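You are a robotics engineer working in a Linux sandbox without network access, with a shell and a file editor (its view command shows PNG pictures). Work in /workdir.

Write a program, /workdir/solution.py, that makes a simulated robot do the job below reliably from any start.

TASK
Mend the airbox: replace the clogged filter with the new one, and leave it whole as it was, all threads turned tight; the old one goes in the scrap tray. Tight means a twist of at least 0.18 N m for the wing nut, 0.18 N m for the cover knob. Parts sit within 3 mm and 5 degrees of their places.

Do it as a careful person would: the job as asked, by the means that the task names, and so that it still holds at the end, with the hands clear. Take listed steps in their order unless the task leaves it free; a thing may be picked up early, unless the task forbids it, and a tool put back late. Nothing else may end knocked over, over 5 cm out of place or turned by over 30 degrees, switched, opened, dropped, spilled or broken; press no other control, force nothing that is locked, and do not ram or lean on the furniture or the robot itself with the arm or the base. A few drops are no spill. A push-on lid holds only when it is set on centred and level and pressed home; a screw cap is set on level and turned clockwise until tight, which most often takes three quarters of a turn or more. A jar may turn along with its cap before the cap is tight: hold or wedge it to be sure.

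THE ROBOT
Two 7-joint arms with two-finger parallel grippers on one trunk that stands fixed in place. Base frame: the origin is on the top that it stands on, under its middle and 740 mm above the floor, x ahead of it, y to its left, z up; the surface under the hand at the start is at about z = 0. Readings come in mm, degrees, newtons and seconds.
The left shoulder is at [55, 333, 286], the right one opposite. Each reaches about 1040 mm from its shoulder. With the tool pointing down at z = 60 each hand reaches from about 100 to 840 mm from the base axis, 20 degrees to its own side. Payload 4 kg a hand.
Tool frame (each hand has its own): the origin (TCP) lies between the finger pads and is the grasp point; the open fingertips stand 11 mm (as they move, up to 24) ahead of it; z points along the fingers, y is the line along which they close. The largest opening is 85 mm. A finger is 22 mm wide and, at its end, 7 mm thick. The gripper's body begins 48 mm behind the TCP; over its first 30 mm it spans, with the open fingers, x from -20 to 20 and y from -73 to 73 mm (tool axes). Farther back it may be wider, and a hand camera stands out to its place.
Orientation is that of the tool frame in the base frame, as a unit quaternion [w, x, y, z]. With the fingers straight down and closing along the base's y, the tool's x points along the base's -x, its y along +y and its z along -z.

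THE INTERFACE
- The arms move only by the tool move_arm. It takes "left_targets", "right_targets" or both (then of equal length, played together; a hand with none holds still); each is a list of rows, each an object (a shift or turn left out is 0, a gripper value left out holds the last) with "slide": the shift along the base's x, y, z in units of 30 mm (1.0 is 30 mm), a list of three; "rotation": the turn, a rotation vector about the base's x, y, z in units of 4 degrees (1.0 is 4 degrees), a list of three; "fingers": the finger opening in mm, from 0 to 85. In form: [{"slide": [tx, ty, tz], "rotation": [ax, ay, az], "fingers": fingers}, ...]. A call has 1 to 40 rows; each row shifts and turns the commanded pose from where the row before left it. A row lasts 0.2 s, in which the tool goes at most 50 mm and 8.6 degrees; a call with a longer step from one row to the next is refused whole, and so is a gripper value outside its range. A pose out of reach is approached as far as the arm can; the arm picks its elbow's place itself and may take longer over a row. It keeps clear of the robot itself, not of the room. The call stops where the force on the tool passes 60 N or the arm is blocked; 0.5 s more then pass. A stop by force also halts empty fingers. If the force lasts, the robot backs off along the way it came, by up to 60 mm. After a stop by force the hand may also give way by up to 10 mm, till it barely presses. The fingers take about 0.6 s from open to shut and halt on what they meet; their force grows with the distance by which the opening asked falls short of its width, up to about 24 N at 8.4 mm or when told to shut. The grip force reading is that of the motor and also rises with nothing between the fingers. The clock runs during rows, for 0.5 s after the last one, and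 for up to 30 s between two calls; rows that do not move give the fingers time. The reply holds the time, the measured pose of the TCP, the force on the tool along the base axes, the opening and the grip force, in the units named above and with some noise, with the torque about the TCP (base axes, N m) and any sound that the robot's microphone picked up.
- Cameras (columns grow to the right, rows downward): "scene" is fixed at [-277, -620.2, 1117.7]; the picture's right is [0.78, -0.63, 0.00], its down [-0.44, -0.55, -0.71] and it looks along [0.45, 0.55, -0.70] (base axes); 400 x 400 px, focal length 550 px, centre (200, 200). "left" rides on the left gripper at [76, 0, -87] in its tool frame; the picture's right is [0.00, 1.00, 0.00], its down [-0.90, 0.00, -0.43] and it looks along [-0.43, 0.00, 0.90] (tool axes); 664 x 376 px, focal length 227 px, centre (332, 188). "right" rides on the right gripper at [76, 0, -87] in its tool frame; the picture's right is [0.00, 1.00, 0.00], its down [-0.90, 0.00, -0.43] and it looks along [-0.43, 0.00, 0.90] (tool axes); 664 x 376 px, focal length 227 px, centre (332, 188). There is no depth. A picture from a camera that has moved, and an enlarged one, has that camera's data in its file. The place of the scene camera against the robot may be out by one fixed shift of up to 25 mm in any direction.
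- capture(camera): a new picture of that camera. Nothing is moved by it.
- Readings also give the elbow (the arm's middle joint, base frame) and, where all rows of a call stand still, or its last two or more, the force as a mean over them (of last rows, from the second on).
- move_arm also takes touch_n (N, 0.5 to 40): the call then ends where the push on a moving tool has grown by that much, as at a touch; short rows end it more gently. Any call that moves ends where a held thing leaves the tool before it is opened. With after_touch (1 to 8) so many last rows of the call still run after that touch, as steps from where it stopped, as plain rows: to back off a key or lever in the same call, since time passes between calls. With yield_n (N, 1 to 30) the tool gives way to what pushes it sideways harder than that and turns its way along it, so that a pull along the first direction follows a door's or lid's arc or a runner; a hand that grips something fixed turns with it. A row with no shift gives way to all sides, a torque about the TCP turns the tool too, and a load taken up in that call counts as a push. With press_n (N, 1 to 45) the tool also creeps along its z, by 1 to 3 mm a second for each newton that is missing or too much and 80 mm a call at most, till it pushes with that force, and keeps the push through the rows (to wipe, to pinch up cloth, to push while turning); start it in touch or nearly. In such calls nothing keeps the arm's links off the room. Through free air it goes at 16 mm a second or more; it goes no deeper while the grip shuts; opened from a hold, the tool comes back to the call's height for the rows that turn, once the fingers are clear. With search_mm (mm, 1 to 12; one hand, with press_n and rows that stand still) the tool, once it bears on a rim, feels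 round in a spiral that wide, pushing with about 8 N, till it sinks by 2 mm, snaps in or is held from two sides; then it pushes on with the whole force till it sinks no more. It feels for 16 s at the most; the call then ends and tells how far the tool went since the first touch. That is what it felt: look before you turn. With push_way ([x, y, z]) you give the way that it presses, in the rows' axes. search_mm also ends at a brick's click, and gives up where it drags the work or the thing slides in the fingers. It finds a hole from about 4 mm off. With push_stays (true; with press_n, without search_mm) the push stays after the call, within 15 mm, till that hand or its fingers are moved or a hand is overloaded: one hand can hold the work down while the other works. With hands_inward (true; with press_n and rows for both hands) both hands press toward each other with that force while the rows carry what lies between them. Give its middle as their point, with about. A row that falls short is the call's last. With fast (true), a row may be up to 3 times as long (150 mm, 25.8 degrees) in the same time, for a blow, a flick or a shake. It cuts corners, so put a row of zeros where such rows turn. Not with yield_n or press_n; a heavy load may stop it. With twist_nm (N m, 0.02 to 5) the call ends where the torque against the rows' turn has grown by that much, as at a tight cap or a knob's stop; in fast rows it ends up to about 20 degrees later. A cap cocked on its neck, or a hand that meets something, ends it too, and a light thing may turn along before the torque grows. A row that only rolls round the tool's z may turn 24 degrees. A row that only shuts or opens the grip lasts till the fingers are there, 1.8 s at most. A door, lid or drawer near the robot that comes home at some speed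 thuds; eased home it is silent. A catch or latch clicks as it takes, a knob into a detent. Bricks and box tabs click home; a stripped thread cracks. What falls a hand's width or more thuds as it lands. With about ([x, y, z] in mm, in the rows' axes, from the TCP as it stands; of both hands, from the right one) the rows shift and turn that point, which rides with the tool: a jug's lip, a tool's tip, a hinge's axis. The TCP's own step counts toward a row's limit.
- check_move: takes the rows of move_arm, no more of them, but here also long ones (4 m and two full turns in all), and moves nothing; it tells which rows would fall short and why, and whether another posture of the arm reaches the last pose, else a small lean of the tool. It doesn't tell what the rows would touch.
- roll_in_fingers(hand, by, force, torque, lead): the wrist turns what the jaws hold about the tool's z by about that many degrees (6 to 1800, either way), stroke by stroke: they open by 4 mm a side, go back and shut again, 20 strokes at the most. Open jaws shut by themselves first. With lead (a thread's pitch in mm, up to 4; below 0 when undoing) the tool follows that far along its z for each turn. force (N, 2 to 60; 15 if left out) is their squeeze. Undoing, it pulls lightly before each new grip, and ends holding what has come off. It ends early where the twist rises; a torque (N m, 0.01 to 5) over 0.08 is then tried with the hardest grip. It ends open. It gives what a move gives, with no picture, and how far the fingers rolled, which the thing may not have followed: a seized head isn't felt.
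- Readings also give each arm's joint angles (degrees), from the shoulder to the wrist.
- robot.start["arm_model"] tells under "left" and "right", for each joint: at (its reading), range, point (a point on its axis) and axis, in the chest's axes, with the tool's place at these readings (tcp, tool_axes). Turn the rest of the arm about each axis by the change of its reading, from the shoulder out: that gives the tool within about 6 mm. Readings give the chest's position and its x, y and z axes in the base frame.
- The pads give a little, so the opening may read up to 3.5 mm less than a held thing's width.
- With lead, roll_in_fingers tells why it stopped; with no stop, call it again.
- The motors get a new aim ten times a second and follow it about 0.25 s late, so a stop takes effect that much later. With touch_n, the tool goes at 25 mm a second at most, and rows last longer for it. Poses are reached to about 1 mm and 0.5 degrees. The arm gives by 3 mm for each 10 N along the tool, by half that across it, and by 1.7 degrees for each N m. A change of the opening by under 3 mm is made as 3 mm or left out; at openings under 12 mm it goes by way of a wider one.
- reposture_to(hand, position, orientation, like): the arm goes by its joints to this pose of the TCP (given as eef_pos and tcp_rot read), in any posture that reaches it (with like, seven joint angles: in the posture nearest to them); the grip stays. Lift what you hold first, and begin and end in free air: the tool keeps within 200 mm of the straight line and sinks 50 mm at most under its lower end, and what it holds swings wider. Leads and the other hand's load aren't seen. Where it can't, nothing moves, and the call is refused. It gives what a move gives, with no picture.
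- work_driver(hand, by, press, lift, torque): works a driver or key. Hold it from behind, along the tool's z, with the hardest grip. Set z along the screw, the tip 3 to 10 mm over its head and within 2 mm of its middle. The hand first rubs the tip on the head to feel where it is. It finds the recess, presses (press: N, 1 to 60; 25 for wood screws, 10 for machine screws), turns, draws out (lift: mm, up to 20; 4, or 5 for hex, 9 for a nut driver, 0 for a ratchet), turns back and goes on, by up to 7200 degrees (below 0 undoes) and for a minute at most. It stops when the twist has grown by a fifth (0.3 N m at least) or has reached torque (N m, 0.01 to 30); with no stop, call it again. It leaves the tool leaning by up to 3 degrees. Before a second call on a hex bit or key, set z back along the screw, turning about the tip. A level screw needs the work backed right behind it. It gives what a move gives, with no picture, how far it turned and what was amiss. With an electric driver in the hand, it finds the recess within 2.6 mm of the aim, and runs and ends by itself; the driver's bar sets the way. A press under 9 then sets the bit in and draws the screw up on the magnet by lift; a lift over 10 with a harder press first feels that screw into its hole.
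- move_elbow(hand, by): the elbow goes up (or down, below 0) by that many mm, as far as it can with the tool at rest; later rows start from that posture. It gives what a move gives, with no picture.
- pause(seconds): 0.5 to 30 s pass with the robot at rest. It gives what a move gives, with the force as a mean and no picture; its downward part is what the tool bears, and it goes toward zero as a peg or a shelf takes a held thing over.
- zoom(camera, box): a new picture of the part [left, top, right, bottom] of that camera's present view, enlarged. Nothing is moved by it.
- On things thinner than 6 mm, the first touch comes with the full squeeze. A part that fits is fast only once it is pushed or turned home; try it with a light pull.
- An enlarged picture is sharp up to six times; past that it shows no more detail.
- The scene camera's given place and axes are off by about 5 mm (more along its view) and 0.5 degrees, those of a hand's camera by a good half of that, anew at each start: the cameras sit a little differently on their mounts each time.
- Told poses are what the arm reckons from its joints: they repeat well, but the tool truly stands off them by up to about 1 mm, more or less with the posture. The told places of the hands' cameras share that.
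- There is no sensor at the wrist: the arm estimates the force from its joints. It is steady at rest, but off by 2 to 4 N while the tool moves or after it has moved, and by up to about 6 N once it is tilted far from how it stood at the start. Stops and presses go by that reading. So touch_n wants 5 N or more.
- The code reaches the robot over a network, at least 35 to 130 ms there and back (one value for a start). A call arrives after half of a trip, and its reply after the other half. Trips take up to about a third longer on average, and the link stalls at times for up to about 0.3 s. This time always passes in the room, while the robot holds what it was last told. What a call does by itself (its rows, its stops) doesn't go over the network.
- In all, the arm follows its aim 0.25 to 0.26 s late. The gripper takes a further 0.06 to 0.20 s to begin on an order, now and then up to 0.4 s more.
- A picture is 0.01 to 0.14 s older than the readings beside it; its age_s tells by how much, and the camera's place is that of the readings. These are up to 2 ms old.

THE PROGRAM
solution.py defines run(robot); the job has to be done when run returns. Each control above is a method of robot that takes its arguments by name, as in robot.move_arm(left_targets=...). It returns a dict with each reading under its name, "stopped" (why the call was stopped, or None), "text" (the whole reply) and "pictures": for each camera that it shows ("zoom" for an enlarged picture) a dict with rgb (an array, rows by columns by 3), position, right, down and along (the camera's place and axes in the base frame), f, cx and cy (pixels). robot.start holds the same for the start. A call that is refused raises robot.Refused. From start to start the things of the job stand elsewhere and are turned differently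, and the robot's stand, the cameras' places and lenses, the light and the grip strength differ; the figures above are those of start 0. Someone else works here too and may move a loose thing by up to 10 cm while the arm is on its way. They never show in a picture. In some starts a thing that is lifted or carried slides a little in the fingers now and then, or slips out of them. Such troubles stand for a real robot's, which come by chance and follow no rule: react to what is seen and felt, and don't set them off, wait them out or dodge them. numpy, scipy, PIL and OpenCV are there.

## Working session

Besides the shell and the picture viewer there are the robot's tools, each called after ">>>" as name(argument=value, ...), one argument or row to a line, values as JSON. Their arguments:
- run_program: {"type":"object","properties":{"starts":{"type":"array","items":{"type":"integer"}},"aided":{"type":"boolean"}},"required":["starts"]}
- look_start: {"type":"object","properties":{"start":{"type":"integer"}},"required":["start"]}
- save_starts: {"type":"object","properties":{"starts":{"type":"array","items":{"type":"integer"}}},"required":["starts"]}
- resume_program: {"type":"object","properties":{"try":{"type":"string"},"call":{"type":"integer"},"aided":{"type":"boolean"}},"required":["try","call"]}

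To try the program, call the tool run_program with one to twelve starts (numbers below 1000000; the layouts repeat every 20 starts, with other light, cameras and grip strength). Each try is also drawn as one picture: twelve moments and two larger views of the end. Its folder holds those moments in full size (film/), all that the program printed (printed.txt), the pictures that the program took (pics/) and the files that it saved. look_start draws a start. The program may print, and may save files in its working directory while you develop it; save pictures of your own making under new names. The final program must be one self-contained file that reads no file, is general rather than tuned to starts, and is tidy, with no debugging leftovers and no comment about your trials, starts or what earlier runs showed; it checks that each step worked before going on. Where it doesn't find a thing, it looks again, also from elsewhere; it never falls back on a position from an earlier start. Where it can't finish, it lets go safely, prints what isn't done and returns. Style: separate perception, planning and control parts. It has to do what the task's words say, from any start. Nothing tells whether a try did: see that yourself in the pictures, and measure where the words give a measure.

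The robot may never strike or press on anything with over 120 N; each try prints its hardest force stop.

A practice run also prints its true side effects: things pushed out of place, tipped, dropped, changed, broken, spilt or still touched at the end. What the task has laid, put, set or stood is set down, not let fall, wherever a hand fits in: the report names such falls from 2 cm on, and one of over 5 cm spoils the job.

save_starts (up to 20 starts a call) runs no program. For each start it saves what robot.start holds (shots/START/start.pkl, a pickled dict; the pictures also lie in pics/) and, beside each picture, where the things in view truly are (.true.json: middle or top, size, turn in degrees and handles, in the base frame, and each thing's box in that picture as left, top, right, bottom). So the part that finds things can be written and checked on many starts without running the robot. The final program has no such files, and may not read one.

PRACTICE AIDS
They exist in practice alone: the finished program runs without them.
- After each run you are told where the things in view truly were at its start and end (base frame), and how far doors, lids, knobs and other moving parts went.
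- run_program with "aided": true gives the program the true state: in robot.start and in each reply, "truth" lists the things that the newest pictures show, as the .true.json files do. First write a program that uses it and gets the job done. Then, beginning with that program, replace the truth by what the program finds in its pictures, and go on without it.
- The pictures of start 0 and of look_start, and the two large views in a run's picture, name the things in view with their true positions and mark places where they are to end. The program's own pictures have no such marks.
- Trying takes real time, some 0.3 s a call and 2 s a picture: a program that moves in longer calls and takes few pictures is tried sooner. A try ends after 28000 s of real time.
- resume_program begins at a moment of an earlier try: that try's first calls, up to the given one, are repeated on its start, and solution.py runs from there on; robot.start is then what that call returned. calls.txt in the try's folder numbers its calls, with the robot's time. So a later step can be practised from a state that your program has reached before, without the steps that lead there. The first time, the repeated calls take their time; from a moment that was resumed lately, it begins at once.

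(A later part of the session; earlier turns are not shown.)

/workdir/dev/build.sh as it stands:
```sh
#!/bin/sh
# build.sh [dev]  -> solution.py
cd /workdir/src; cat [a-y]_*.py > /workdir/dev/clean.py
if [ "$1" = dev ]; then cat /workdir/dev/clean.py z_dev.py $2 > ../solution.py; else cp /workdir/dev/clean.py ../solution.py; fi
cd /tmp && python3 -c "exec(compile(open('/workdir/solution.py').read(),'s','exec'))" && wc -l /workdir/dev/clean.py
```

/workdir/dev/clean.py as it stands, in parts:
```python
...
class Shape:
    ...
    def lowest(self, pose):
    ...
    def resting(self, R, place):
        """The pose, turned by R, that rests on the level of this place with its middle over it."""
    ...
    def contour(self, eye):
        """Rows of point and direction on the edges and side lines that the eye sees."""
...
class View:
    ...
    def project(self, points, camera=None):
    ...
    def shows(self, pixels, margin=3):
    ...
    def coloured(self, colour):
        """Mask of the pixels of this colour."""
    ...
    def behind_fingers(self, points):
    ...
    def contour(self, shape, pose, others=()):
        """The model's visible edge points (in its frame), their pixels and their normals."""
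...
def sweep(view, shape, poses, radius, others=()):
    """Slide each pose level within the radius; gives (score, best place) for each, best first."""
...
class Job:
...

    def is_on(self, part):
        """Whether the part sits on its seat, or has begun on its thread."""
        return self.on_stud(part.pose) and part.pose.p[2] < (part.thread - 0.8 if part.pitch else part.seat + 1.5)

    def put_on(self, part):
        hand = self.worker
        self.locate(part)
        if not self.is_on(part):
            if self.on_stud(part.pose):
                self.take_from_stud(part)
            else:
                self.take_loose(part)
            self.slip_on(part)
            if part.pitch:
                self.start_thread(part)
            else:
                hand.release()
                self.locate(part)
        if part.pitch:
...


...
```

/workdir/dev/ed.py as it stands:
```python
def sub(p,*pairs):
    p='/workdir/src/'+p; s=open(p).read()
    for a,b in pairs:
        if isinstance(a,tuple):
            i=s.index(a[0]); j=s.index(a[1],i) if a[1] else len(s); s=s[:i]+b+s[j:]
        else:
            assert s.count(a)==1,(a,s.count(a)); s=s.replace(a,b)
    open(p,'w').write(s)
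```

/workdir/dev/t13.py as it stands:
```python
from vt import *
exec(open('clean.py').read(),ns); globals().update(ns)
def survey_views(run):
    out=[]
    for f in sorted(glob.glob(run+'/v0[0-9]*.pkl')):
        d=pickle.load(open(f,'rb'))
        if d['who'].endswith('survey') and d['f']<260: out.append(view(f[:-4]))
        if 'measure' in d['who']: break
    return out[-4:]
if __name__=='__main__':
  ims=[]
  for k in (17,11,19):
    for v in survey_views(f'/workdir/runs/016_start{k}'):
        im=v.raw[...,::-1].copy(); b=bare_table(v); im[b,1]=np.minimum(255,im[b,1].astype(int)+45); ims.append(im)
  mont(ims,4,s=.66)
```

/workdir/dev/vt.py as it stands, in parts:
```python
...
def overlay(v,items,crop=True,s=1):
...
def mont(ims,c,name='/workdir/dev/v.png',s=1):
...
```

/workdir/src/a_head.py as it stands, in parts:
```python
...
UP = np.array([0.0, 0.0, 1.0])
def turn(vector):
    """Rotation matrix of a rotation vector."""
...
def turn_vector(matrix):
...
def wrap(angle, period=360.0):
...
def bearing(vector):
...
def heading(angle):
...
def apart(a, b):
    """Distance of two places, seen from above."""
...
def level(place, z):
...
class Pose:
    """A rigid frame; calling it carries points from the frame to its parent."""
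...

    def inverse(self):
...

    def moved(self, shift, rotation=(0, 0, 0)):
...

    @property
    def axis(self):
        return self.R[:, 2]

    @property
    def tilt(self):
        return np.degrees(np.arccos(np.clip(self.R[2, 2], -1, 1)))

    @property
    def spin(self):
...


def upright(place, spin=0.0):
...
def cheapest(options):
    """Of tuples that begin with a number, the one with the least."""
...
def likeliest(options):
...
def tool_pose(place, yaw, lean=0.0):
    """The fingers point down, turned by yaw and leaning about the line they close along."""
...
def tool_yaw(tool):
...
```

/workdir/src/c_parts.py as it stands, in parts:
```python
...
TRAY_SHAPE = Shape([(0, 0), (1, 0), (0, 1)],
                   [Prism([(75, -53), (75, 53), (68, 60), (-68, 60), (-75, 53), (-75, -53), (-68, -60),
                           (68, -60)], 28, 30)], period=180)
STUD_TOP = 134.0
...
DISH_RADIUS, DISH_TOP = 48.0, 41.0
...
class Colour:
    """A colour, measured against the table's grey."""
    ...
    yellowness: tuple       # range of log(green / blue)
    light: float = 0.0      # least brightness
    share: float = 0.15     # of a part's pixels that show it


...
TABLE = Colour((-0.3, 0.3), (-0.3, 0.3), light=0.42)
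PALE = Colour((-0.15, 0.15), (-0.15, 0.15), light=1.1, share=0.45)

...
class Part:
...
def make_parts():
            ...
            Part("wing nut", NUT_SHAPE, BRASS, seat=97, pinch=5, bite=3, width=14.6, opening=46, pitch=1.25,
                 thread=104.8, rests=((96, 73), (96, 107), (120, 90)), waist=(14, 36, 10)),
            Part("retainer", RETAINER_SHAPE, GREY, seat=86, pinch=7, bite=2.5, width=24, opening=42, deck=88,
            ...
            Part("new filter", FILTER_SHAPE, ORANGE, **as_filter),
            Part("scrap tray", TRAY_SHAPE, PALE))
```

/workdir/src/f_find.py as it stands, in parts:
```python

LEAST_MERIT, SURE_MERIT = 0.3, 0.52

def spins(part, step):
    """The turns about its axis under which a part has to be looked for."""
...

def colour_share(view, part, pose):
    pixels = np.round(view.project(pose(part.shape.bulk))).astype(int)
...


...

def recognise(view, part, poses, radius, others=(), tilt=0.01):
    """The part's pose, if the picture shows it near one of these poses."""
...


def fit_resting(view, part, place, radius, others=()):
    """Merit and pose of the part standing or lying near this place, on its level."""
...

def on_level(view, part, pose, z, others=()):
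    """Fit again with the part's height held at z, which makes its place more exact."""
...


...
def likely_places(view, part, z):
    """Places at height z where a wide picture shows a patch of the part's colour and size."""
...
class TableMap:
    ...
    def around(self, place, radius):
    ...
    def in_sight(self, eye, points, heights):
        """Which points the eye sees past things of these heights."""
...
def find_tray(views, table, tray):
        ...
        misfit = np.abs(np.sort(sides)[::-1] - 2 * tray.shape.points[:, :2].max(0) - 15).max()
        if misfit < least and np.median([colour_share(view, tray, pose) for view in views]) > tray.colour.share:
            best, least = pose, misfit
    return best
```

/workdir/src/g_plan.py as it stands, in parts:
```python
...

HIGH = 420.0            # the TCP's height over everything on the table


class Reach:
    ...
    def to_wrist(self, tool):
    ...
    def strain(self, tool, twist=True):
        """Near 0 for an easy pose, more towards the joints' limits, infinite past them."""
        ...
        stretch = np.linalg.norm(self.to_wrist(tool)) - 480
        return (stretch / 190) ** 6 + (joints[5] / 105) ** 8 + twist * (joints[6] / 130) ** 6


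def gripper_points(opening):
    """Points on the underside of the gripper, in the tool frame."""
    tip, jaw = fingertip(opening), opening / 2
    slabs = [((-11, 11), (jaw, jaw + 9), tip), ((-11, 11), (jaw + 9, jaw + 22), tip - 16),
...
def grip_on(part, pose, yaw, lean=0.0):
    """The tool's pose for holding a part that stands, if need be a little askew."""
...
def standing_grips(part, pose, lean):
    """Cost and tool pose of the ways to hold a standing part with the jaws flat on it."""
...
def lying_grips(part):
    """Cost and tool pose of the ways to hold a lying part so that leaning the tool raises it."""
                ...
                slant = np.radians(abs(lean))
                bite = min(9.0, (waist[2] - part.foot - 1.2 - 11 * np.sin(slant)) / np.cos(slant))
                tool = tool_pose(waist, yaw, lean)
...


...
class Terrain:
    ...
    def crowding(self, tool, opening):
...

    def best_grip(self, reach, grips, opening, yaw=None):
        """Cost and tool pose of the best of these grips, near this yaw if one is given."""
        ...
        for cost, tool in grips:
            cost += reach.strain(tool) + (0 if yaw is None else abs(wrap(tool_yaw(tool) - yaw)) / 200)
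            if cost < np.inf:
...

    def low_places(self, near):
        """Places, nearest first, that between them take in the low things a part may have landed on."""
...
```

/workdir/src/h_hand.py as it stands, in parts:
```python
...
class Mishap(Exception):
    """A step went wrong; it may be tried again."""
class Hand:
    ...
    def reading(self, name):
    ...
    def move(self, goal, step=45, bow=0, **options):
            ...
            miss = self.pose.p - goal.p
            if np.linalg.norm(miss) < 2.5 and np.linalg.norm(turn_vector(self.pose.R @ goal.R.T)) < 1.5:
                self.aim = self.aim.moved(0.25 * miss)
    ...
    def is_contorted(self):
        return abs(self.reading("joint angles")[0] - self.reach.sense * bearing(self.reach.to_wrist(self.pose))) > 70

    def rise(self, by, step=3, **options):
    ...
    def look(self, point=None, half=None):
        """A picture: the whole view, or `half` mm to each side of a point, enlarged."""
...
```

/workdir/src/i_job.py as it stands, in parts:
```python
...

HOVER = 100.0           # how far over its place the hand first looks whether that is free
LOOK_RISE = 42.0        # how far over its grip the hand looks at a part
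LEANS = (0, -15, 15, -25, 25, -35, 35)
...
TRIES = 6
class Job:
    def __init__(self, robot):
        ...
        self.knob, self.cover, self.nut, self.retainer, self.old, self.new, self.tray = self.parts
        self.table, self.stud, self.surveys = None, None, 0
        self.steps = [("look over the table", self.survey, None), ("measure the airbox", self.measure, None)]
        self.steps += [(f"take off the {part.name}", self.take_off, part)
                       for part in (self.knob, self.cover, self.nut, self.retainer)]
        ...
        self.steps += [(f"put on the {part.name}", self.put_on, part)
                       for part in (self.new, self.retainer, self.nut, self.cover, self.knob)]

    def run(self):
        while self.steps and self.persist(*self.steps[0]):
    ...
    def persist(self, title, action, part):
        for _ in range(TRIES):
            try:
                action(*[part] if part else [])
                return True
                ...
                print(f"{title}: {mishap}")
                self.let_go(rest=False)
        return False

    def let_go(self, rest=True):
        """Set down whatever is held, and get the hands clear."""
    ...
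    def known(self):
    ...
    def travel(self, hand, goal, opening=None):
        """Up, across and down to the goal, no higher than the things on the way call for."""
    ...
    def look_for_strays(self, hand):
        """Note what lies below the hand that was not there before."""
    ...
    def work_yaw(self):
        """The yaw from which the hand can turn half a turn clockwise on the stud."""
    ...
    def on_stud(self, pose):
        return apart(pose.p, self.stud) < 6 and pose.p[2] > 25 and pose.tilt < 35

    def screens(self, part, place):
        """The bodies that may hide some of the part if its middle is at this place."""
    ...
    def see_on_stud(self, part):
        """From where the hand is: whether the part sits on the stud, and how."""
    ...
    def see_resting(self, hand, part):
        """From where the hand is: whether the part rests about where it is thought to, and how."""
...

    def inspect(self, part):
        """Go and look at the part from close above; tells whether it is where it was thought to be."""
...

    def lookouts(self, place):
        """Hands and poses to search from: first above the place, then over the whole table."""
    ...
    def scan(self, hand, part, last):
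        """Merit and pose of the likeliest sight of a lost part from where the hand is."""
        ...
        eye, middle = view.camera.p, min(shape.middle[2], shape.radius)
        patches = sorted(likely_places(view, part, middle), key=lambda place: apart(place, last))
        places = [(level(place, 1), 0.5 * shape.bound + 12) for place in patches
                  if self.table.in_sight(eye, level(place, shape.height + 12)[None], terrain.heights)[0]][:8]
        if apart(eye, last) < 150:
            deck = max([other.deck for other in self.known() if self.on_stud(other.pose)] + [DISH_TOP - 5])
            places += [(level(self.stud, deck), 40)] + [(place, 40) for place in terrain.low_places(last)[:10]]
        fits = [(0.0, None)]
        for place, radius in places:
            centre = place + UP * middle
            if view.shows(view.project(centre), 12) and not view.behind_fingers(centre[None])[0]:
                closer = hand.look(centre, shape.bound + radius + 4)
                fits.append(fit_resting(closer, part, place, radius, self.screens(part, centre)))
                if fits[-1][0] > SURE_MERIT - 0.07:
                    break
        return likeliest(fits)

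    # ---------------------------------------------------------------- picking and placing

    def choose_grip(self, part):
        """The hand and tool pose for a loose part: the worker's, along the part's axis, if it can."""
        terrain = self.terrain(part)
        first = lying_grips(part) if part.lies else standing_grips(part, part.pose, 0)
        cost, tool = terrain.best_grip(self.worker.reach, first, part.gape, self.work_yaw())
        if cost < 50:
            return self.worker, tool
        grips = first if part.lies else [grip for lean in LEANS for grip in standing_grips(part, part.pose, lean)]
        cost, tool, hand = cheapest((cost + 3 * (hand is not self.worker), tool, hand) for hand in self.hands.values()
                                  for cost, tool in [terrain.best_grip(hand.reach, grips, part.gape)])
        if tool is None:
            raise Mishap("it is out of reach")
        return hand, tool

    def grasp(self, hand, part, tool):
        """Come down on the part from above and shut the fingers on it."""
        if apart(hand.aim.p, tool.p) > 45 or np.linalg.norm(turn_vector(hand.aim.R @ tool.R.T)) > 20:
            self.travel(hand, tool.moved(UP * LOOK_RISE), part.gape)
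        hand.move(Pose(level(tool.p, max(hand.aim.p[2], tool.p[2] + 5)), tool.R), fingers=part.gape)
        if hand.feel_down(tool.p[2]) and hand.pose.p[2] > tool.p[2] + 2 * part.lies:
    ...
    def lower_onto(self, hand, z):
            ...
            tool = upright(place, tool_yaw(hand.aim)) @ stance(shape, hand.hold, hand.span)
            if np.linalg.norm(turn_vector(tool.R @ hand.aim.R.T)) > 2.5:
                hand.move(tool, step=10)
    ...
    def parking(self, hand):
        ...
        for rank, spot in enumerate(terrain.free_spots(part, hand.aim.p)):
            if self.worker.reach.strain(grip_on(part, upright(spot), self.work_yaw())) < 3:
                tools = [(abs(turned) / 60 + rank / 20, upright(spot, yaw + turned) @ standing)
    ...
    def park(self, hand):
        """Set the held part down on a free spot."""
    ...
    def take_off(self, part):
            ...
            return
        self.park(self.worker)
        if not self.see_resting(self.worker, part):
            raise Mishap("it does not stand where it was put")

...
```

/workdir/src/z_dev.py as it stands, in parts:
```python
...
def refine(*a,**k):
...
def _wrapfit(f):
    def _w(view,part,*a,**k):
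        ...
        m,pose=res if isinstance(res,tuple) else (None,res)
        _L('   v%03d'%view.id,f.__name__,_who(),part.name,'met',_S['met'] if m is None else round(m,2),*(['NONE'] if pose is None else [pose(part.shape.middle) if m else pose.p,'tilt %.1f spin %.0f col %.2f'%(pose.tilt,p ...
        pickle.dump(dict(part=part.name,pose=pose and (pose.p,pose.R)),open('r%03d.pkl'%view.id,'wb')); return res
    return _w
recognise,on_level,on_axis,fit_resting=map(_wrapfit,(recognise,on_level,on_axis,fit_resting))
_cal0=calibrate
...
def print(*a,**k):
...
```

```bash
cd /workdir/dev; cat > e30.py <<'E'
from ed import sub
sub('c_parts.py',
 ('''PALE = Colour((-0.15, 0.15), (-0.15, 0.15), light=1.1, share=0.45)''','''PALE = Colour((-0.15, 0.15), (-0.15, 0.15), light=1.1)'''),
 ('''    light: float = 0.0      # least brightness
    share: float = 0.15     # of a part's pixels that show it
''','''    light: float = 0.0      # least brightness
'''),
 ('Part("scrap tray", TRAY_SHAPE, PALE)','Part("scrap tray", TRAY_SHAPE, TABLE)'),
 ('''    @property
    def lies(self):
        return self.pose.tilt > 35
''','''    @property
    def lies(self):
        return self.pose.tilt > 35

    @property
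    def righted(self):
        """Its pose if it stood upright where it is."""
        return self.shape.resting(turn(UP * self.pose.spin), level(self.middle, self.foot))
'''))
sub('f_find.py',
 ('LEAST_MERIT, SURE_MERIT = 0.3, 0.52','LEAST_MERIT, FAIR_MERIT, SURE_MERIT = 0.3, 0.45, 0.52'),
 (('def colour_share','def recognise'),'''def colour_share(view, colour, points):
    """The share of these points that the picture shows in this colour."""
    pixels = np.round(view.project(points)).astype(int)
    pixels = pixels[view.shows(pixels)]
    return view.coloured(colour)[pixels[:, 1], pixels[:, 0]].mean() if len(pixels) else 1.0


def best_fit(view, part, poses, radius, others=(), tilt=0.01, floor=None):
    """Merit and pose of the best fit near one of these poses.

    With a floor, the part has to rest on that level and to be mostly in sight.
    """
    shape, fits = part.shape, [(0.0, None)]
    give = [9, 9, 4, tilt, tilt, 6 if shape.period or 10 < poses[0].tilt < 170 else 0.01]
    for _, pose in sweep(view, shape, poses, radius, others)[:3]:
        pose, merit = refine([view], shape, pose, give, others)
        merit *= min(1.0, colour_share(view, part.colour, pose(shape.bulk)) / 0.15)
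        if floor is not None:
            whole = shape.contour(pose.inverse()(view.camera.p))
            merit *= min(1.0, 1.6 * len(view.contour(shape, pose, others)[0]) / len(whole))
            merit *= np.interp(shape.lowest(pose) - floor, [-10, -4, 6, 14], [0, 1, 1, 0])
        fits.append((merit, pose))
    return likeliest(fits)


'''),
 ('def on_level(','''def fit_snagged(view, part, stud, others=()):
    """Merit and pose of the part caught on the stud above its seat, perhaps askew."""
    tilts = [np.zeros(3)] + [tilt * heading(way) for tilt in (8, 16) for way in range(0, 360, 45)]
    poses = [Pose(level(stud, part.seat + rise), turn(tilt) @ turn(UP * spin))
             for rise in range(0, 31, 5) for tilt in tilts for spin in spins(part, 12)]
    return best_fit(view, part, poses, 12, others, tilt=5)


def on_level('''),
 ('''        if misfit < least and np.median([colour_share(view, tray, pose) for view in views]) > tray.colour.share:
''','''        pale = np.median([colour_share(view, PALE, pose(tray.shape.bulk)) for view in views])
        misfit += 80 * max(0.0, 0.45 - pale)
        if misfit < least:
'''))
sub('z_dev.py',('colour_share(view,part,pose)','colour_share(view,part.colour,pose(part.shape.bulk))'),
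 ('recognise,on_level,on_axis,fit_resting=map(_wrapfit,(recognise,on_level,on_axis,fit_resting))','recognise,on_level,on_axis,fit_resting,fit_snagged=map(_wrapfit,(recognise,on_level,on_axis,fit_resting,fit_snagged))'))
sub('g_plan.py',
 ("HIGH = 420.0            # the TCP's height over everything on the table\n","""HIGH = 420.0            # the TCP's height over everything on the table
HOVER = 100.0           # how far over its place the hand first looks whether that is free
"""),
 ('''(joints[6] / 130) ** 6
''','''(joints[6] / 130) ** 6

    def effort(self, tool):
        """The strain of coming down to this pose from above."""
        return max(self.strain(tool), self.strain(tool.moved(UP * HOVER)))
'''),
 ('cost += reach.strain(tool) +','cost += reach.effort(tool) +'),
 ('''bite = min(9.0, (waist[2] - part.foot - 1.2 - 11 * np.sin(slant)) / np.cos(slant))''','''bite = min(9.0, (waist[2] - part.foot - 0.1 - 14 * np.sin(slant)) / np.cos(slant))'''),
)
sub('c_parts.py',('waist=(14, 36, 10)','waist=(14, 36, 0)'))
sub('h_hand.py',
 ('''        return abs(self.reading("joint angles")[0] - self.reach.sense * bearing(self.reach.to_wrist(self.pose))) > 70
''','''        """Whether the shoulder has turned far aside, or the wrist is bent the wrong way."""
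        joints = self.reading("joint angles")
        return abs(joints[0] - self.reach.sense * bearing(self.reach.to_wrist(self.pose))) > 70 or joints[5] < 0
'''))
sub('i_job.py',
 ("HOVER = 100.0           # how far over its place the hand first looks whether that is free\n",""),
 ('''        self.table, self.stud, self.surveys = None, None, 0
''','''        self.table, self.stud, self.surveys = None, None, 0
        self.chosen, self.shunned = None, []        # the grip chosen last, and those that came to nothing
'''),
 ('''                       for part in (self.new, self.retainer, self.nut, self.cover, self.knob)]
''','''                       for part in (self.new, self.retainer, self.nut, self.cover, self.knob)]
        self.steps += [("see that the clogged filter is still in the tray", self.scrap, self.old)]
'''),
 ('''        for _ in range(TRIES):
            try:
''','''        self.shunned = []
        for attempt in range(TRIES):
            self.chosen = None
            try:
'''),
 ('''                self.let_go(rest=False)
''','''                self.shunned += [self.chosen] if self.chosen else []
                self.let_go(rest=attempt % 2)
'''),
 ('''        return apart(pose.p, self.stud) < 6 and pose.p[2] > 25 and pose.tilt < 35
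''','''        return apart(pose.p, self.stud) < 14 and pose.p[2] > 25 and pose.tilt < 35
'''),
 (('    def inspect(self, part):','    def lookouts('),'''    def see_snagged(self, part):
        """From where the hand is: whether the part hangs on the stud above its seat, and how."""
        middle = level(self.stud, part.seat + 15) + part.shape.middle
        view = self.worker.look(middle, part.shape.radius + 30)
        merit, pose = fit_snagged(view, part, self.stud, self.screens(part, middle))
        if merit > FAIR_MERIT and self.on_stud(pose):
            part.pose, part.lost = pose, False
        return not part.lost

    def inspect(self, part):
        """Go and look at the part from close above; tells whether it is where it was thought to be."""
        if self.on_stud(part.pose):
            above = max(STUD_TOP, part.seat + part.shape.height) + 32
            yaw = tool_yaw(self.worker.aim) if apart(self.worker.aim.p, self.stud) < 20 else self.work_yaw()
            self.travel(self.worker, tool_pose(level(self.stud, above), yaw), part.opening)
            return self.see_on_stud(part) or self.see_snagged(part)
        part.pose = part.righted
        hand, tool = self.choose_grip(part)
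        self.travel(hand, tool.moved(UP * HOVER), part.opening)
        self.look_for_strays(hand)
        hand, tool = self.choose_grip(part)
        self.travel(hand, tool.moved(-LOOK_RISE * tool.axis), part.opening)
        return self.see_resting(hand, part)

    def locate(self, part):
        """Go and look at the part where it was last; if it is not there, search for it."""
        last = part.pose
        if part.lost and apart(last.p, self.stud) < 30:
            part.pose = upright(level(self.stud, part.seat))
        if (not part.lost or self.on_stud(part.pose)) and self.inspect(part):
            return
        for pose in self.sightings(part, last.p):
            part.pose = pose
            self.table.strays[self.table.around(part.middle, part.shape.bound + 45)] = False
            try:
                if self.inspect(part):
                    return
            except Mishap as mishap:
                print(f"looking for the {part.name}: {mishap}")
                self.let_go(rest=False)
        part.pose = last
        raise Mishap("it is nowhere to be seen")

    def sightings(self, part, last):
        """Go from lookout to lookout; yields the clear sights of a lost part at once, the doubtful ones last."""
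        doubtful = []
        for hand, tool in self.lookouts(last):
            self.travel(hand, tool, 85)
            merit, pose = self.scan(hand, part, last)
            if merit > FAIR_MERIT:
                yield pose
            elif merit > LEAST_MERIT:
                doubtful.append((merit, pose))
        for _, pose in sorted(doubtful, key=lambda fit: -fit[0]):
            yield pose

'''),
 (('        patches = sorted(likely_places','    # ---------------------------------------------------------------- picking'),'''        patches = sorted(likely_places(view, part, middle), key=lambda place: apart(place, last))
        places = [(level(place, 1), 0.5 * shape.bound + 12) for place in patches
                  if terrain.admits(eye, level(place, shape.height + 12))][:8]
        if apart(eye, last) < 150:
            deck = max([other.deck for other in self.known() if self.on_stud(other.pose)] + [DISH_TOP - 5])
            places += [(level(self.stud, deck), 40)] + [(place, 40) for place in terrain.low_places(last)[:10]]
        fits = [(0.0, None)]
        for place, radius in places:
            centre = place + UP * middle
            if view.shows(view.project(centre), 12) and not view.behind_fingers(centre[None])[0]:
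                closer = hand.look(centre, shape.bound + radius + 4)
                merit, pose = fit_resting(closer, part, place, radius, self.screens(part, centre))
                if pose and (place[2] > 25 or terrain.admits(eye, pose(shape.middle) + UP * 20)):
                    fits.append((merit, pose))
                if fits[-1][0] > FAIR_MERIT:
                    break
        return likeliest(fits)

'''),
 (('    def choose_grip(','    def grasp('),'''    def choose_grip(self, part):
        """The hand and tool pose for a loose part: the worker's, along the part's axis, if it can."""
        terrain = self.terrain(part)

        def best(hand, grips, yaw=None):
            return terrain.best_grip(hand.reach, grips, part.gape, yaw, self.shunned)

        grips = lying_grips(part) if part.lies else standing_grips(part, part.pose, 0)
        hand, (cost, self.chosen) = self.worker, best(self.worker, grips, self.work_yaw())
        if cost >= 50:
            if not part.lies:
                grips = [grip for lean in LEANS for grip in standing_grips(part, part.pose, lean)]
            _, self.chosen, hand = cheapest((cost + 3 * (hand is not self.worker), tool, hand)
                                            for hand in self.hands.values() for cost, tool in [best(hand, grips)])
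        if self.chosen is None:
            raise Mishap("it is out of reach")
        return hand, self.chosen

'''),
 ('if self.worker.reach.strain(grip_on(part, upright(spot), self.work_yaw())) < 3:','if self.worker.reach.effort(grip_on(part, upright(spot), self.work_yaw())) < 1.5:'),
 ('''        self.park(self.worker)
        if not self.see_resting(self.worker, part):
''','''        self.park(self.worker)
        if not self.see_resting(self.worker, part):
'''),
)
sub('g_plan.py',
 (('    def best_grip(','    def low_places'),'''    def best_grip(self, reach, grips, opening, yaw=None, shunned=()):
        """Cost and tool pose of the best of these grips, near this yaw and unlike the shunned ones."""
        options = [(np.inf, None)]
        for cost, tool in grips:
            cost += reach.effort(tool) + (0 if yaw is None else abs(wrap(tool_yaw(tool) - yaw)) / 200)
            cost += 25 * sum(apart(tool.p, other.p) < 15 and tool.angle_to(other) < 25 for other in shunned)
            if cost < np.inf:
                options.append((cost + self.crowding(tool, opening), tool))
        return cheapest(options)

    def admits(self, eye, point):
        """Whether the point lies in the open, where the eye can see it."""
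        return self.table.in_sight(eye, point[None], self.heights)[0]

'''))
sub('a_head.py',('''    @property
    def axis(self):''','''    def angle_to(self, other):
        return np.linalg.norm(turn_vector(other.R @ self.R.T))

    @property
    def axis(self):'''))
sub('h_hand.py',('np.linalg.norm(turn_vector(self.pose.R @ goal.R.T)) < 1.5','self.pose.angle_to(goal) < 1.5'))
sub('i_job.py',('np.linalg.norm(turn_vector(hand.aim.R @ tool.R.T)) > 20','hand.aim.angle_to(tool) > 20'),
 ('np.linalg.norm(turn_vector(tool.R @ hand.aim.R.T)) > 2.5','hand.aim.angle_to(tool) > 2.5'))
E
python3 e30.py && ./build.sh && grep -n "on_stud(" ../src/i_job.py
```

```text
1742 /workdir/dev/clean.py
62:        if hand.load and self.on_stud(hand.pose @ hand.hold):
182:    def on_stud(self, pose):
191:    def see_on_stud(self, part):
198:        if pose and part.pitch and self.on_stud(pose):
251:        if merit > FAIR_MERIT and self.on_stud(pose):
257:        if self.on_stud(part.pose):
261:            return self.see_on_stud(part) or self.see_snagged(part)
275:        if (not part.lost or self.on_stud(part.pose)) and self.inspect(part):
319:            deck = max([other.deck for other in self.known() if self.on_stud(other.pose)] + [DISH_TOP - 5])
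462:    def check_on_stud(self, part):
463:        if not self.see_on_stud(part):
475:            self.check_on_stud(part)
487:                return self.check_on_stud(part)
516:            self.check_on_stud(part)
526:        if self.on_stud(part.pose):
547:        if self.on_stud(part.pose):
599:        return self.on_stud(part.pose) and part.pose.p[2] < (part.thread - 0.8 if part.pitch else part.seat + 1.5)
605:            if self.on_stud(part.pose):
```

```bash
cd /workdir/dev; cat > e31.py <<'E'
from ed import sub
sub('i_job.py',('apart(pose.p, self.stud) < 14 and','apart(pose.p, self.stud) < 10.5 and'),
 (('    def is_on(','    def put_on'),'''    def is_on(self, part):
        """Whether the part sits squarely on its seat, or has begun on its thread."""
        highest = part.thread - 0.8 if part.pitch else part.seat + 1.5
        return apart(part.pose.p, self.stud) < 2.5 and part.pose.tilt < 4 and 25 < part.pose.p[2] < highest

'''))
E
python3 e31.py && ./build.sh && cmp ../solution.py clean.py && echo same
```

```text
1743 /workdir/dev/clean.py
same
```

>>> run_program(
  starts=[100,101,102,103],
)

```text
start 100: the program ran to its end; ended at 990 s after 604 calls; force stops 0; side effects: none; picture: runs/019_start100/film.png
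truly, at the start (base frame, mm): new filter middle [425.0, 236.0, 25.0], turned -55.0 degrees; airbox cover middle [250.0, 150.0, 80.0], turned -90.0 degrees; cover knob middle [250.0, 150.0, 136.0], turned -90.0 degrees; scrap tray top [370.0, -230.0, 4.0], turned -90.0 degrees; leaflet middle [612.0, 242.0, 133.0], turned -89.0 degrees; ball bearing middle [290.0, -90.0, 7.0], turned -85.0 degrees; scrap tray middle [370.0, -230.0, 15.0], turned -90.0 degrees
truly, at the end (base frame, mm): new filter middle [251.0, 150.0, 61.0], turned 0.0 degrees; airbox cover middle [251.0, 150.0, 80.0], turned -90.0 degrees; cover knob middle [250.0, 150.0, 136.0], turned -90.0 degrees; clogged filter middle [372.0, -231.0, 29.0], turned -165.0 degrees; scrap tray top [370.0, -230.0, 4.0], turned -90.0 degrees; scrap tray middle [370.0, -230.0, 15.0], turned -90.0 degrees
The wing nut holds 0.69 N m.
The cover knob holds 0.45 N m.
The airbox is mended.

start 101: the program ran to its end; ended at 975 s after 648 calls; force stops 0; side effects: none; picture: runs/019_start101/film.png
truly, at the start (base frame, mm): new filter middle [165.0, 319.0, 25.0], turned -180.0 degrees; airbox cover middle [150.0, 50.0, 80.0], turned -90.0 degrees; cover knob middle [150.0, 50.0, 136.0], turned -90.0 degrees; scrap tray top [270.0, -330.0, 4.0], turned -90.0 degrees; leaflet middle [476.0, 17.0, 133.0], turned -107.0 degrees; spray can middle [590.0, 550.0, 98.0], turned -100.0 degrees; ball bearing middle [190.0, -190.0, 7.0], turned -85.0 degrees; scrap tray middle [270.0, -330.0, 15.0], turned -90.0 degrees
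truly, at the end (base frame, mm): new filter middle [150.0, 50.0, 61.0], turned -149.0 degrees; airbox cover middle [150.0, 51.0, 80.0], turned -90.0 degrees; cover knob middle [150.0, 50.0, 136.0], turned -123.0 degrees; clogged filter middle [269.0, -332.0, 29.0], turned 120.0 degrees; scrap tray top [270.0, -330.0, 4.0], turned -90.0 degrees; oil bottle middle [570.0, -430.0, 102.0], turned -80.0 degrees; scrap tray middle [270.0, -330.0, 15.0], turned -90.0 degrees
The wing nut holds 0.86 N m.
The cover knob holds 1.07 N m.
The airbox is mended.

start 102: the program ran to its end; ended at 975 s after 624 calls; force stops 0; side effects: none; picture: runs/019_start102/film.png
truly, at the start (base frame, mm): new filter middle [306.0, -39.0, 25.0], turned -51.0 degrees; airbox cover middle [200.0, -50.0, 80.0], turned -90.0 degrees; cover knob middle [200.0, -50.0, 136.0], turned -90.0 degrees; scrap tray top [320.0, -430.0, 4.0], turned -90.0 degrees; leaflet middle [545.0, 148.0, 133.0], turned -80.0 degrees; oil bottle middle [620.0, -530.0, 102.0], turned -80.0 degrees; scrap tray middle [320.0, -430.0, 15.0], turned -90.0 degrees
truly, at the end (base frame, mm): new filter middle [200.0, -50.0, 61.0], turned 72.0 degrees; airbox cover middle [201.0, -50.0, 80.0], turned -90.0 degrees; cover knob middle [200.0, -50.0, 136.0], turned -127.0 degrees; clogged filter middle [319.0, -430.0, 29.0], turned 150.0 degrees; scrap tray top [320.0, -430.0, 4.0], turned -90.0 degrees; scrap tray middle [320.0, -430.0, 15.0], turned -90.0 degrees; ball bearing middle [240.0, -290.0, 7.0], turned -85.0 degrees
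take off the wing nut: it slipped out of the fingers
take off the wing nut: it slipped out of the fingers
The wing nut holds 0.93 N m.
The cover knob holds 0.74 N m.
The airbox is mended.

start 103: the program ran to its end; ended at 1109 s after 691 calls; force stops 0; side effects: none; picture: runs/019_start103/film.png
truly, at the start (base frame, mm): new filter middle [320.0, 273.0, 25.0], turned 65.0 degrees; airbox cover middle [200.0, 100.0, 80.0], turned -90.0 degrees; cover knob middle [200.0, 100.0, 136.0], turned -90.0 degrees; scrap tray top [320.0, -280.0, 4.0], turned -90.0 degrees; leaflet middle [557.0, 80.0, 133.0], turned -94.0 degrees; ball bearing middle [240.0, -140.0, 7.0], turned -85.0 degrees; scrap tray middle [320.0, -280.0, 15.0], turned -90.0 degrees
truly, at the end (base frame, mm): new filter middle [201.0, 100.0, 61.0], turned 63.0 degrees; airbox cover middle [201.0, 100.0, 80.0], turned 44.0 degrees; cover knob middle [200.0, 100.0, 136.0], turned -125.0 degrees; clogged filter middle [321.0, -279.0, 29.0], turned 78.0 degrees; scrap tray top [320.0, -280.0, 4.0], turned -90.0 degrees; scrap tray middle [320.0, -280.0, 15.0], turned -90.0 degrees
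The wing nut holds 0.63 N m.
put on the cover: it slipped out of the fingers
put on the cover: it slipped out of the fingers
The cover knob holds 0.93 N m.
The airbox is mended.
```

View /workdir/runs/019_start103/film.png

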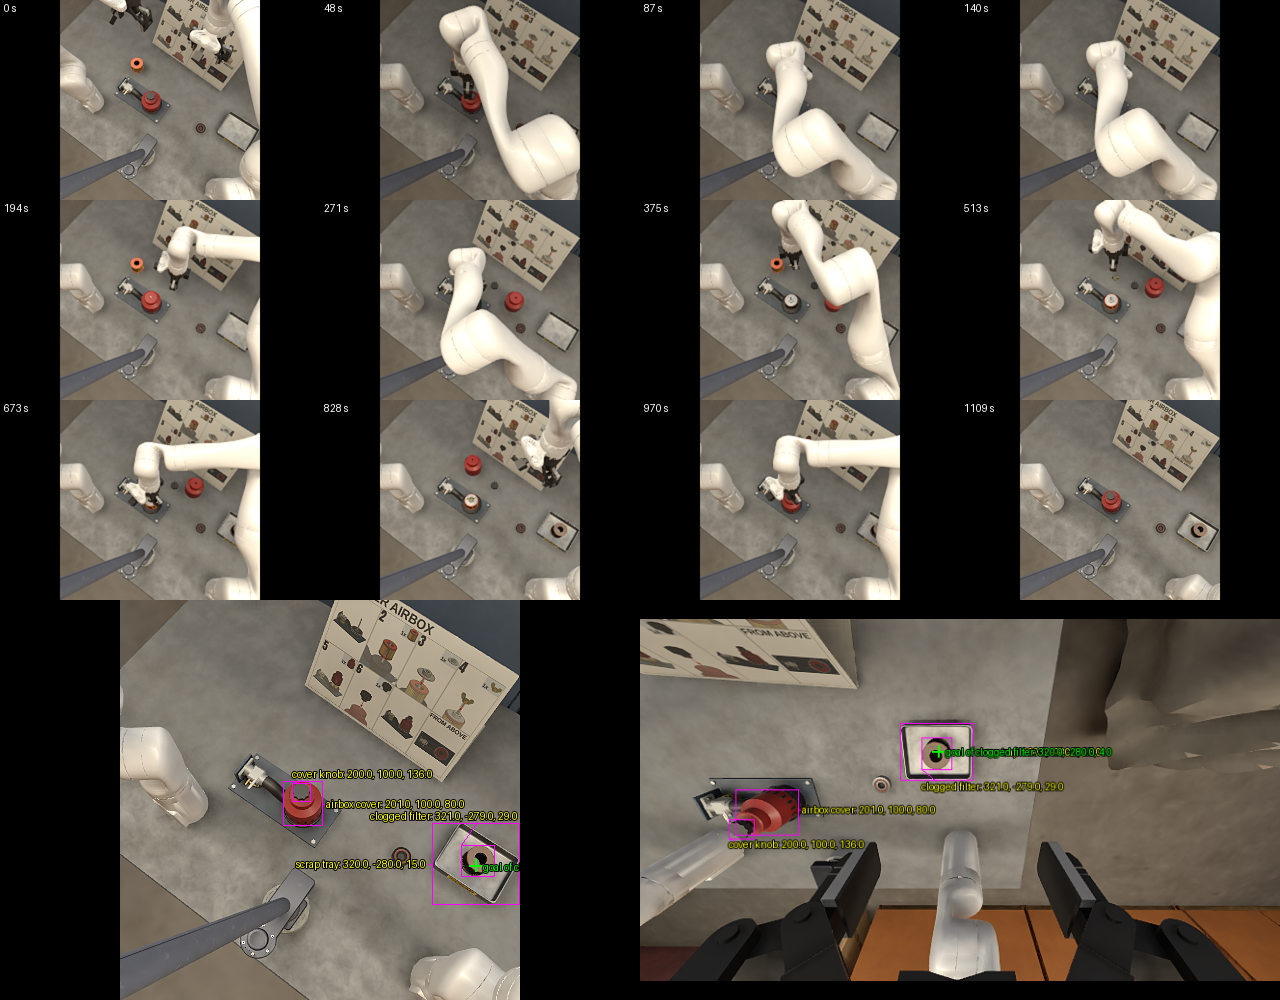

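```bash
cd /workdir/dev; cat > t22.py <<'E'
from t13 import *
ims=[]
for f in sorted(glob.glob('/workdir/runs/018_start24/v0[0-9]*.pkl')):
    d=pickle.load(open(f,'rb'))
    if d['who'].endswith('measure'): ims.append(overlay(view(f[:-4]),[]))
mont(ims,6,s=.56)
E
python3 t22.py
```

```text
(no output)
```

View /workdir/dev/v.png

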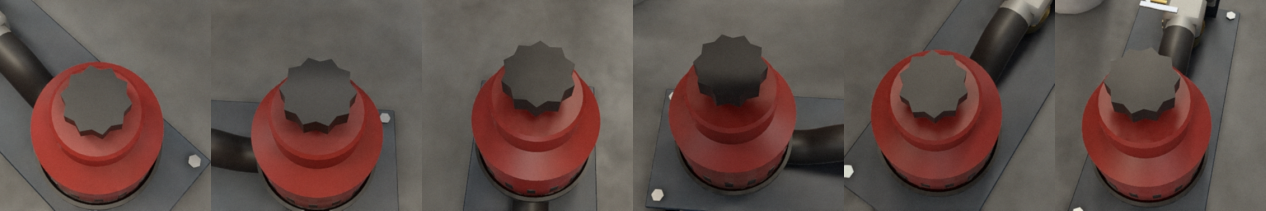

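```bash
cd /workdir/dev; cp clean.py banked_019.py; ./build.sh dev zz_chaos.txt; df -h /workdir | tail -1; du -sh ../runs
```

```text
1743 /workdir/dev/clean.py
/dev/vda        252G  4.1G   78G   5% /
2.6G	../runs
```

>>> run_program(
  starts=[20,22,23,27,28,29,30,31],
  aided=true,
)

```text
start 20: the program ran to its end; ended at 1012 s after 657 calls; force stops 0; side effects: none; picture: runs/020_start20/film.png
truly, at the start (base frame, mm): new filter middle [425.0, 236.0, 25.0], turned -55.0 degrees; airbox cover middle [250.0, 150.0, 80.0], turned -90.0 degrees; cover knob middle [250.0, 150.0, 136.0], turned -90.0 degrees; scrap tray top [370.0, -230.0, 4.0], turned -90.0 degrees; ball bearing middle [290.0, -90.0, 7.0], turned -85.0 degrees; scrap tray middle [370.0, -230.0, 15.0], turned -90.0 degrees; leaflet middle [612.0, 242.0, 133.0], turned -89.0 degrees
truly, at the end (base frame, mm): new filter middle [250.0, 150.0, 61.0], turned -16.0 degrees; airbox cover middle [250.0, 151.0, 80.0], turned -90.0 degrees; cover knob middle [250.0, 150.0, 136.0], turned -124.0 degrees; clogged filter middle [371.0, -232.0, 29.0], turned -161.0 degrees; scrap tray top [370.0, -230.0, 4.0], turned -90.0 degrees; scrap tray middle [370.0, -230.0, 15.0], turned -90.0 degrees
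take off the cover: chaos
take off the retainer: it slipped out of the fingers
put on the wing nut: it slipped out of the fingers
The wing nut holds 0.45 N m.
The cover knob holds 0.56 N m.
The airbox is mended.

start 22: the program ran to its end; ended at 1006 s after 629 calls; force stops 0; side effects: wa filter old was dropped, not set down; picture: runs/020_start22/film.png
truly, at the start (base frame, mm): new filter middle [306.0, -39.0, 25.0], turned -51.0 degrees; airbox cover middle [200.0, -50.0, 80.0], turned -90.0 degrees; cover knob middle [200.0, -50.0, 136.0], turned -90.0 degrees; scrap tray top [320.0, -430.0, 4.0], turned -90.0 degrees; leaflet middle [545.0, 148.0, 133.0], turned -80.0 degrees; oil bottle middle [620.0, -530.0, 102.0], turned -80.0 degrees; scrap tray middle [320.0, -430.0, 15.0], turned -90.0 degrees
truly, at the end (base frame, mm): new filter middle [200.0, -50.0, 61.0], turned 73.0 degrees; airbox cover middle [199.0, -50.0, 80.0], turned -90.0 degrees; cover knob middle [200.0, -50.0, 136.0], turned -86.0 degrees; clogged filter middle [320.0, -435.0, 29.0], turned 150.0 degrees; scrap tray top [320.0, -430.0, 4.0], turned -90.0 degrees; scrap tray middle [320.0, -430.0, 15.0], turned -90.0 degrees; ball bearing middle [240.0, -290.0, 7.0], turned -85.0 degrees
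take off the cover knob: chaos
take off the retainer: it slipped out of the fingers
put the clogged filter in the scrap tray: it slipped out of the fingers
The wing nut holds 0.56 N m.
The cover knob holds 0.42 N m.
The airbox is mended.

start 23: the program ran to its end; ended at 979 s after 646 calls; force stops 0; side effects: none; picture: runs/020_start23/film.png
truly, at the start (base frame, mm): new filter middle [320.0, 273.0, 25.0], turned 65.0 degrees; airbox cover middle [200.0, 100.0, 80.0], turned -90.0 degrees; cover knob middle [200.0, 100.0, 136.0], turned -90.0 degrees; scrap tray top [320.0, -280.0, 4.0], turned -90.0 degrees; leaflet middle [557.0, 80.0, 133.0], turned -94.0 degrees; ball bearing middle [240.0, -140.0, 7.0], turned -85.0 degrees; scrap tray middle [320.0, -280.0, 15.0], turned -90.0 degrees
truly, at the end (base frame, mm): new filter middle [200.0, 100.0, 61.0], turned 63.0 degrees; airbox cover middle [200.0, 100.0, 80.0], turned -90.0 degrees; cover knob middle [200.0, 100.0, 136.0], turned -49.0 degrees; clogged filter middle [319.0, -282.0, 29.0], turned 150.0 degrees; scrap tray top [320.0, -280.0, 4.0], turned -90.0 degrees; scrap tray middle [320.0, -280.0, 15.0], turned -90.0 degrees
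The wing nut holds 0.42 N m.
put on the cover: it slipped out of the fingers
The cover knob holds 0.62 N m.
The airbox is mended.

start 27: the program ran to its end; ended at 502 s after 313 calls; force stops 0; side effects: none; picture: runs/020_start27/film.png
truly, at the start (base frame, mm): new filter middle [258.0, 256.0, 25.0], turned 24.0 degrees; airbox cover middle [200.0, -50.0, 80.0], turned -90.0 degrees; cover knob middle [200.0, -50.0, 136.0], turned -90.0 degrees; scrap tray top [320.0, -430.0, 4.0], turned -90.0 degrees; leaflet middle [544.0, 134.0, 133.0], turned -78.0 degrees; ball bearing middle [240.0, -290.0, 7.0], turned -85.0 degrees
truly, at the end (base frame, mm): new filter middle [258.0, 256.0, 25.0], turned 24.0 degrees; filter retainer middle [200.0, -50.0, 92.0], turned -90.0 degrees; airbox cover middle [360.0, -109.0, 44.0], turned -90.0 degrees; wing nut middle [234.0, 20.0, 12.0], turned -1.0 degrees; cover knob middle [340.0, 10.0, 12.0], turned -120.0 degrees; clogged filter middle [200.0, -50.0, 61.0], turned -90.0 degrees; scrap tray top [320.0, -430.0, 4.0], turned -90.0 degrees; scrap tray middle [320.0, -430.0, 15.0], turned -90.0 degrees; ball bearing middle [240.0, -290.0, 7.0], turned -85.0 degrees
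take off the wing nut: it slipped out of the fingers
take off the wing nut: it slipped out of the fingers
take off the wing nut: it slipped out of the fingers
take off the wing nut: the hand met something on its way down
take off the wing nut: the hand met something on its way down
take off the wing nut: the hand met something on its way down
Not done: take off the wing nut; take off the retainer; put the clogged filter in the scrap tray; put on the new filter; put on the retainer; put on the wing nut; put on the cover; put on the cover knob; see that the clogged filter is still in the tray

start 28: the program ran to its end; ended at 1051 s after 679 calls; force stops 0; side effects: none; picture: runs/020_start28/film.png
truly, at the start (base frame, mm): new filter middle [221.0, 322.0, 25.0], turned 12.0 degrees; airbox cover middle [200.0, -50.0, 80.0], turned -90.0 degrees; cover knob middle [200.0, -50.0, 136.0], turned -90.0 degrees; scrap tray top [320.0, -430.0, 4.0], turned -90.0 degrees; leaflet middle [507.0, 62.0, 133.0], turned -70.0 degrees; ball bearing middle [240.0, -290.0, 7.0], turned -85.0 degrees
truly, at the end (base frame, mm): 
put the clogged filter in the scrap tray: it slipped out of the fingers
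put the clogged filter in the scrap tray: it slipped out of the fingers
The wing nut holds 0.75 N m.
The cover knob holds 0.40 N m.
The airbox is mended.

start 29: the program ran to its end; ended at 1049 s after 674 calls; force stops 0; side effects: none; picture: runs/020_start29/film.png
truly, at the start (base frame, mm): new filter middle [224.0, 262.0, 25.0], turned -89.0 degrees; airbox cover middle [200.0, 0.0, 80.0], turned -90.0 degrees; cover knob middle [200.0, 0.0, 136.0], turned -90.0 degrees; scrap tray top [320.0, -380.0, 4.0], turned -90.0 degrees; leaflet middle [491.0, 137.0, 133.0], turned -95.0 degrees; ball bearing middle [240.0, -240.0, 7.0], turned -85.0 degrees; scrap tray middle [320.0, -380.0, 15.0], turned -90.0 degrees; oil bottle middle [620.0, -480.0, 102.0], turned -80.0 degrees
truly, at the end (base frame, mm): new filter middle [200.0, 0.0, 61.0], turned -109.0 degrees; airbox cover middle [200.0, 1.0, 80.0], turned -90.0 degrees; cover knob middle [200.0, 0.0, 136.0], turned -133.0 degrees; clogged filter middle [319.0, -380.0, 29.0], turned 150.0 degrees; scrap tray top [320.0, -380.0, 4.0], turned -90.0 degrees; scrap tray middle [320.0, -380.0, 15.0], turned -90.0 degrees; ball bearing middle [240.0, -240.0, 7.0], turned -85.0 degrees
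put on the new filter: it slipped out of the fingers
put on the new filter: it slipped out of the fingers
put on the wing nut: it slipped out of the fingers
The wing nut holds 0.60 N m.
The cover knob holds 0.66 N m.
The airbox is mended.

start 30: the program ran to its end; ended at 1543 s after 953 calls; force stops 0; side effects: none; picture: runs/020_start30/film.png
truly, at the start (base frame, mm): new filter middle [216.0, 438.0, 25.0], turned -107.0 degrees; airbox cover middle [150.0, 50.0, 80.0], turned -90.0 degrees; cover knob middle [150.0, 50.0, 136.0], turned -90.0 degrees; scrap tray top [270.0, -330.0, 4.0], turned -90.0 degrees; leaflet middle [500.0, 180.0, 133.0], turned -89.0 degrees
truly, at the end (base frame, mm): new filter middle [151.0, 50.0, 61.0], turned 15.0 degrees; filter retainer middle [150.0, 51.0, 92.0], turned -90.0 degrees; airbox cover middle [332.0, -43.0, 44.0], turned -90.0 degrees; wing nut middle [420.0, -125.0, 6.0], turned -173.0 degrees; cover knob middle [281.0, 130.0, 12.0], turned -90.0 degrees; clogged filter middle [268.0, -330.0, 29.0], turned 120.0 degrees; scrap tray top [270.0, -330.0, 4.0], turned -90.0 degrees; oil bottle middle [570.0, -430.0, 102.0], turned -80.0 degrees; scrap tray middle [270.0, -330.0, 15.0], turned -90.0 degrees
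take off the wing nut: it slipped out of the fingers
take off the wing nut: it slipped out of the fingers
put the clogged filter in the scrap tray: it slipped out of the fingers
put on the wing nut: it slipped out of the fingers
put on the wing nut: it slipped out of the fingers
put on the wing nut: it could not be got hold of from above
put on the wing nut: it could not be got hold of from above
put on the wing nut: it could not be got hold of from above
put on the wing nut: it could not be got hold of from above
Not done: put on the wing nut; put on the cover; put on the cover knob; see that the clogged filter is still in the tray

start 31: the program ran to its end; ended at 1741 s after 590 calls; force stops 0; side effects: none; picture: runs/020_start31/film.png
truly, at the start (base frame, mm): new filter middle [234.0, 430.0, 25.0], turned 173.0 degrees; airbox cover middle [250.0, 150.0, 80.0], turned -90.0 degrees; cover knob middle [250.0, 150.0, 136.0], turned -90.0 degrees; scrap tray top [370.0, -230.0, 4.0], turned -90.0 degrees; leaflet middle [511.0, 365.0, 133.0], turned -93.0 degrees; ball bearing middle [290.0, -90.0, 7.0], turned -85.0 degrees; scrap tray middle [370.0, -230.0, 15.0], turned -90.0 degrees; spray can middle [690.0, 650.0, 98.0], turned -100.0 degrees
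truly, at the end (base frame, mm): new filter middle [234.0, 430.0, 25.0], turned 173.0 degrees; filter retainer middle [250.0, 150.0, 92.0], turned -90.0 degrees; airbox cover middle [441.0, 1.0, 41.0], turned -155.0 degrees; wing nut middle [441.0, 8.0, 9.0], turned 88.0 degrees; cover knob middle [240.0, -9.0, 12.0], turned -84.0 degrees; clogged filter middle [250.0, 150.0, 61.0], turned -90.0 degrees; scrap tray top [370.0, -230.0, 4.0], turned -90.0 degrees; scrap tray middle [370.0, -230.0, 15.0], turned -90.0 degrees; leaflet middle [511.0, 365.0, 133.0], turned -93.0 degrees
take off the cover: it slipped out of the fingers
take off the wing nut: it slipped out of the fingers
take off the wing nut: it is nowhere to be seen
take off the wing nut: it is nowhere to be seen
take off the wing nut: it is nowhere to be seen
take off the wing nut: it is nowhere to be seen
take off the wing nut: it is nowhere to be seen
Not done: take off the wing nut; take off the retainer; put the clogged filter in the scrap tray; put on the new filter; put on the retainer; put on the wing nut; put on the cover; put on the cover knob; see that the clogged filter is still in the tray
```

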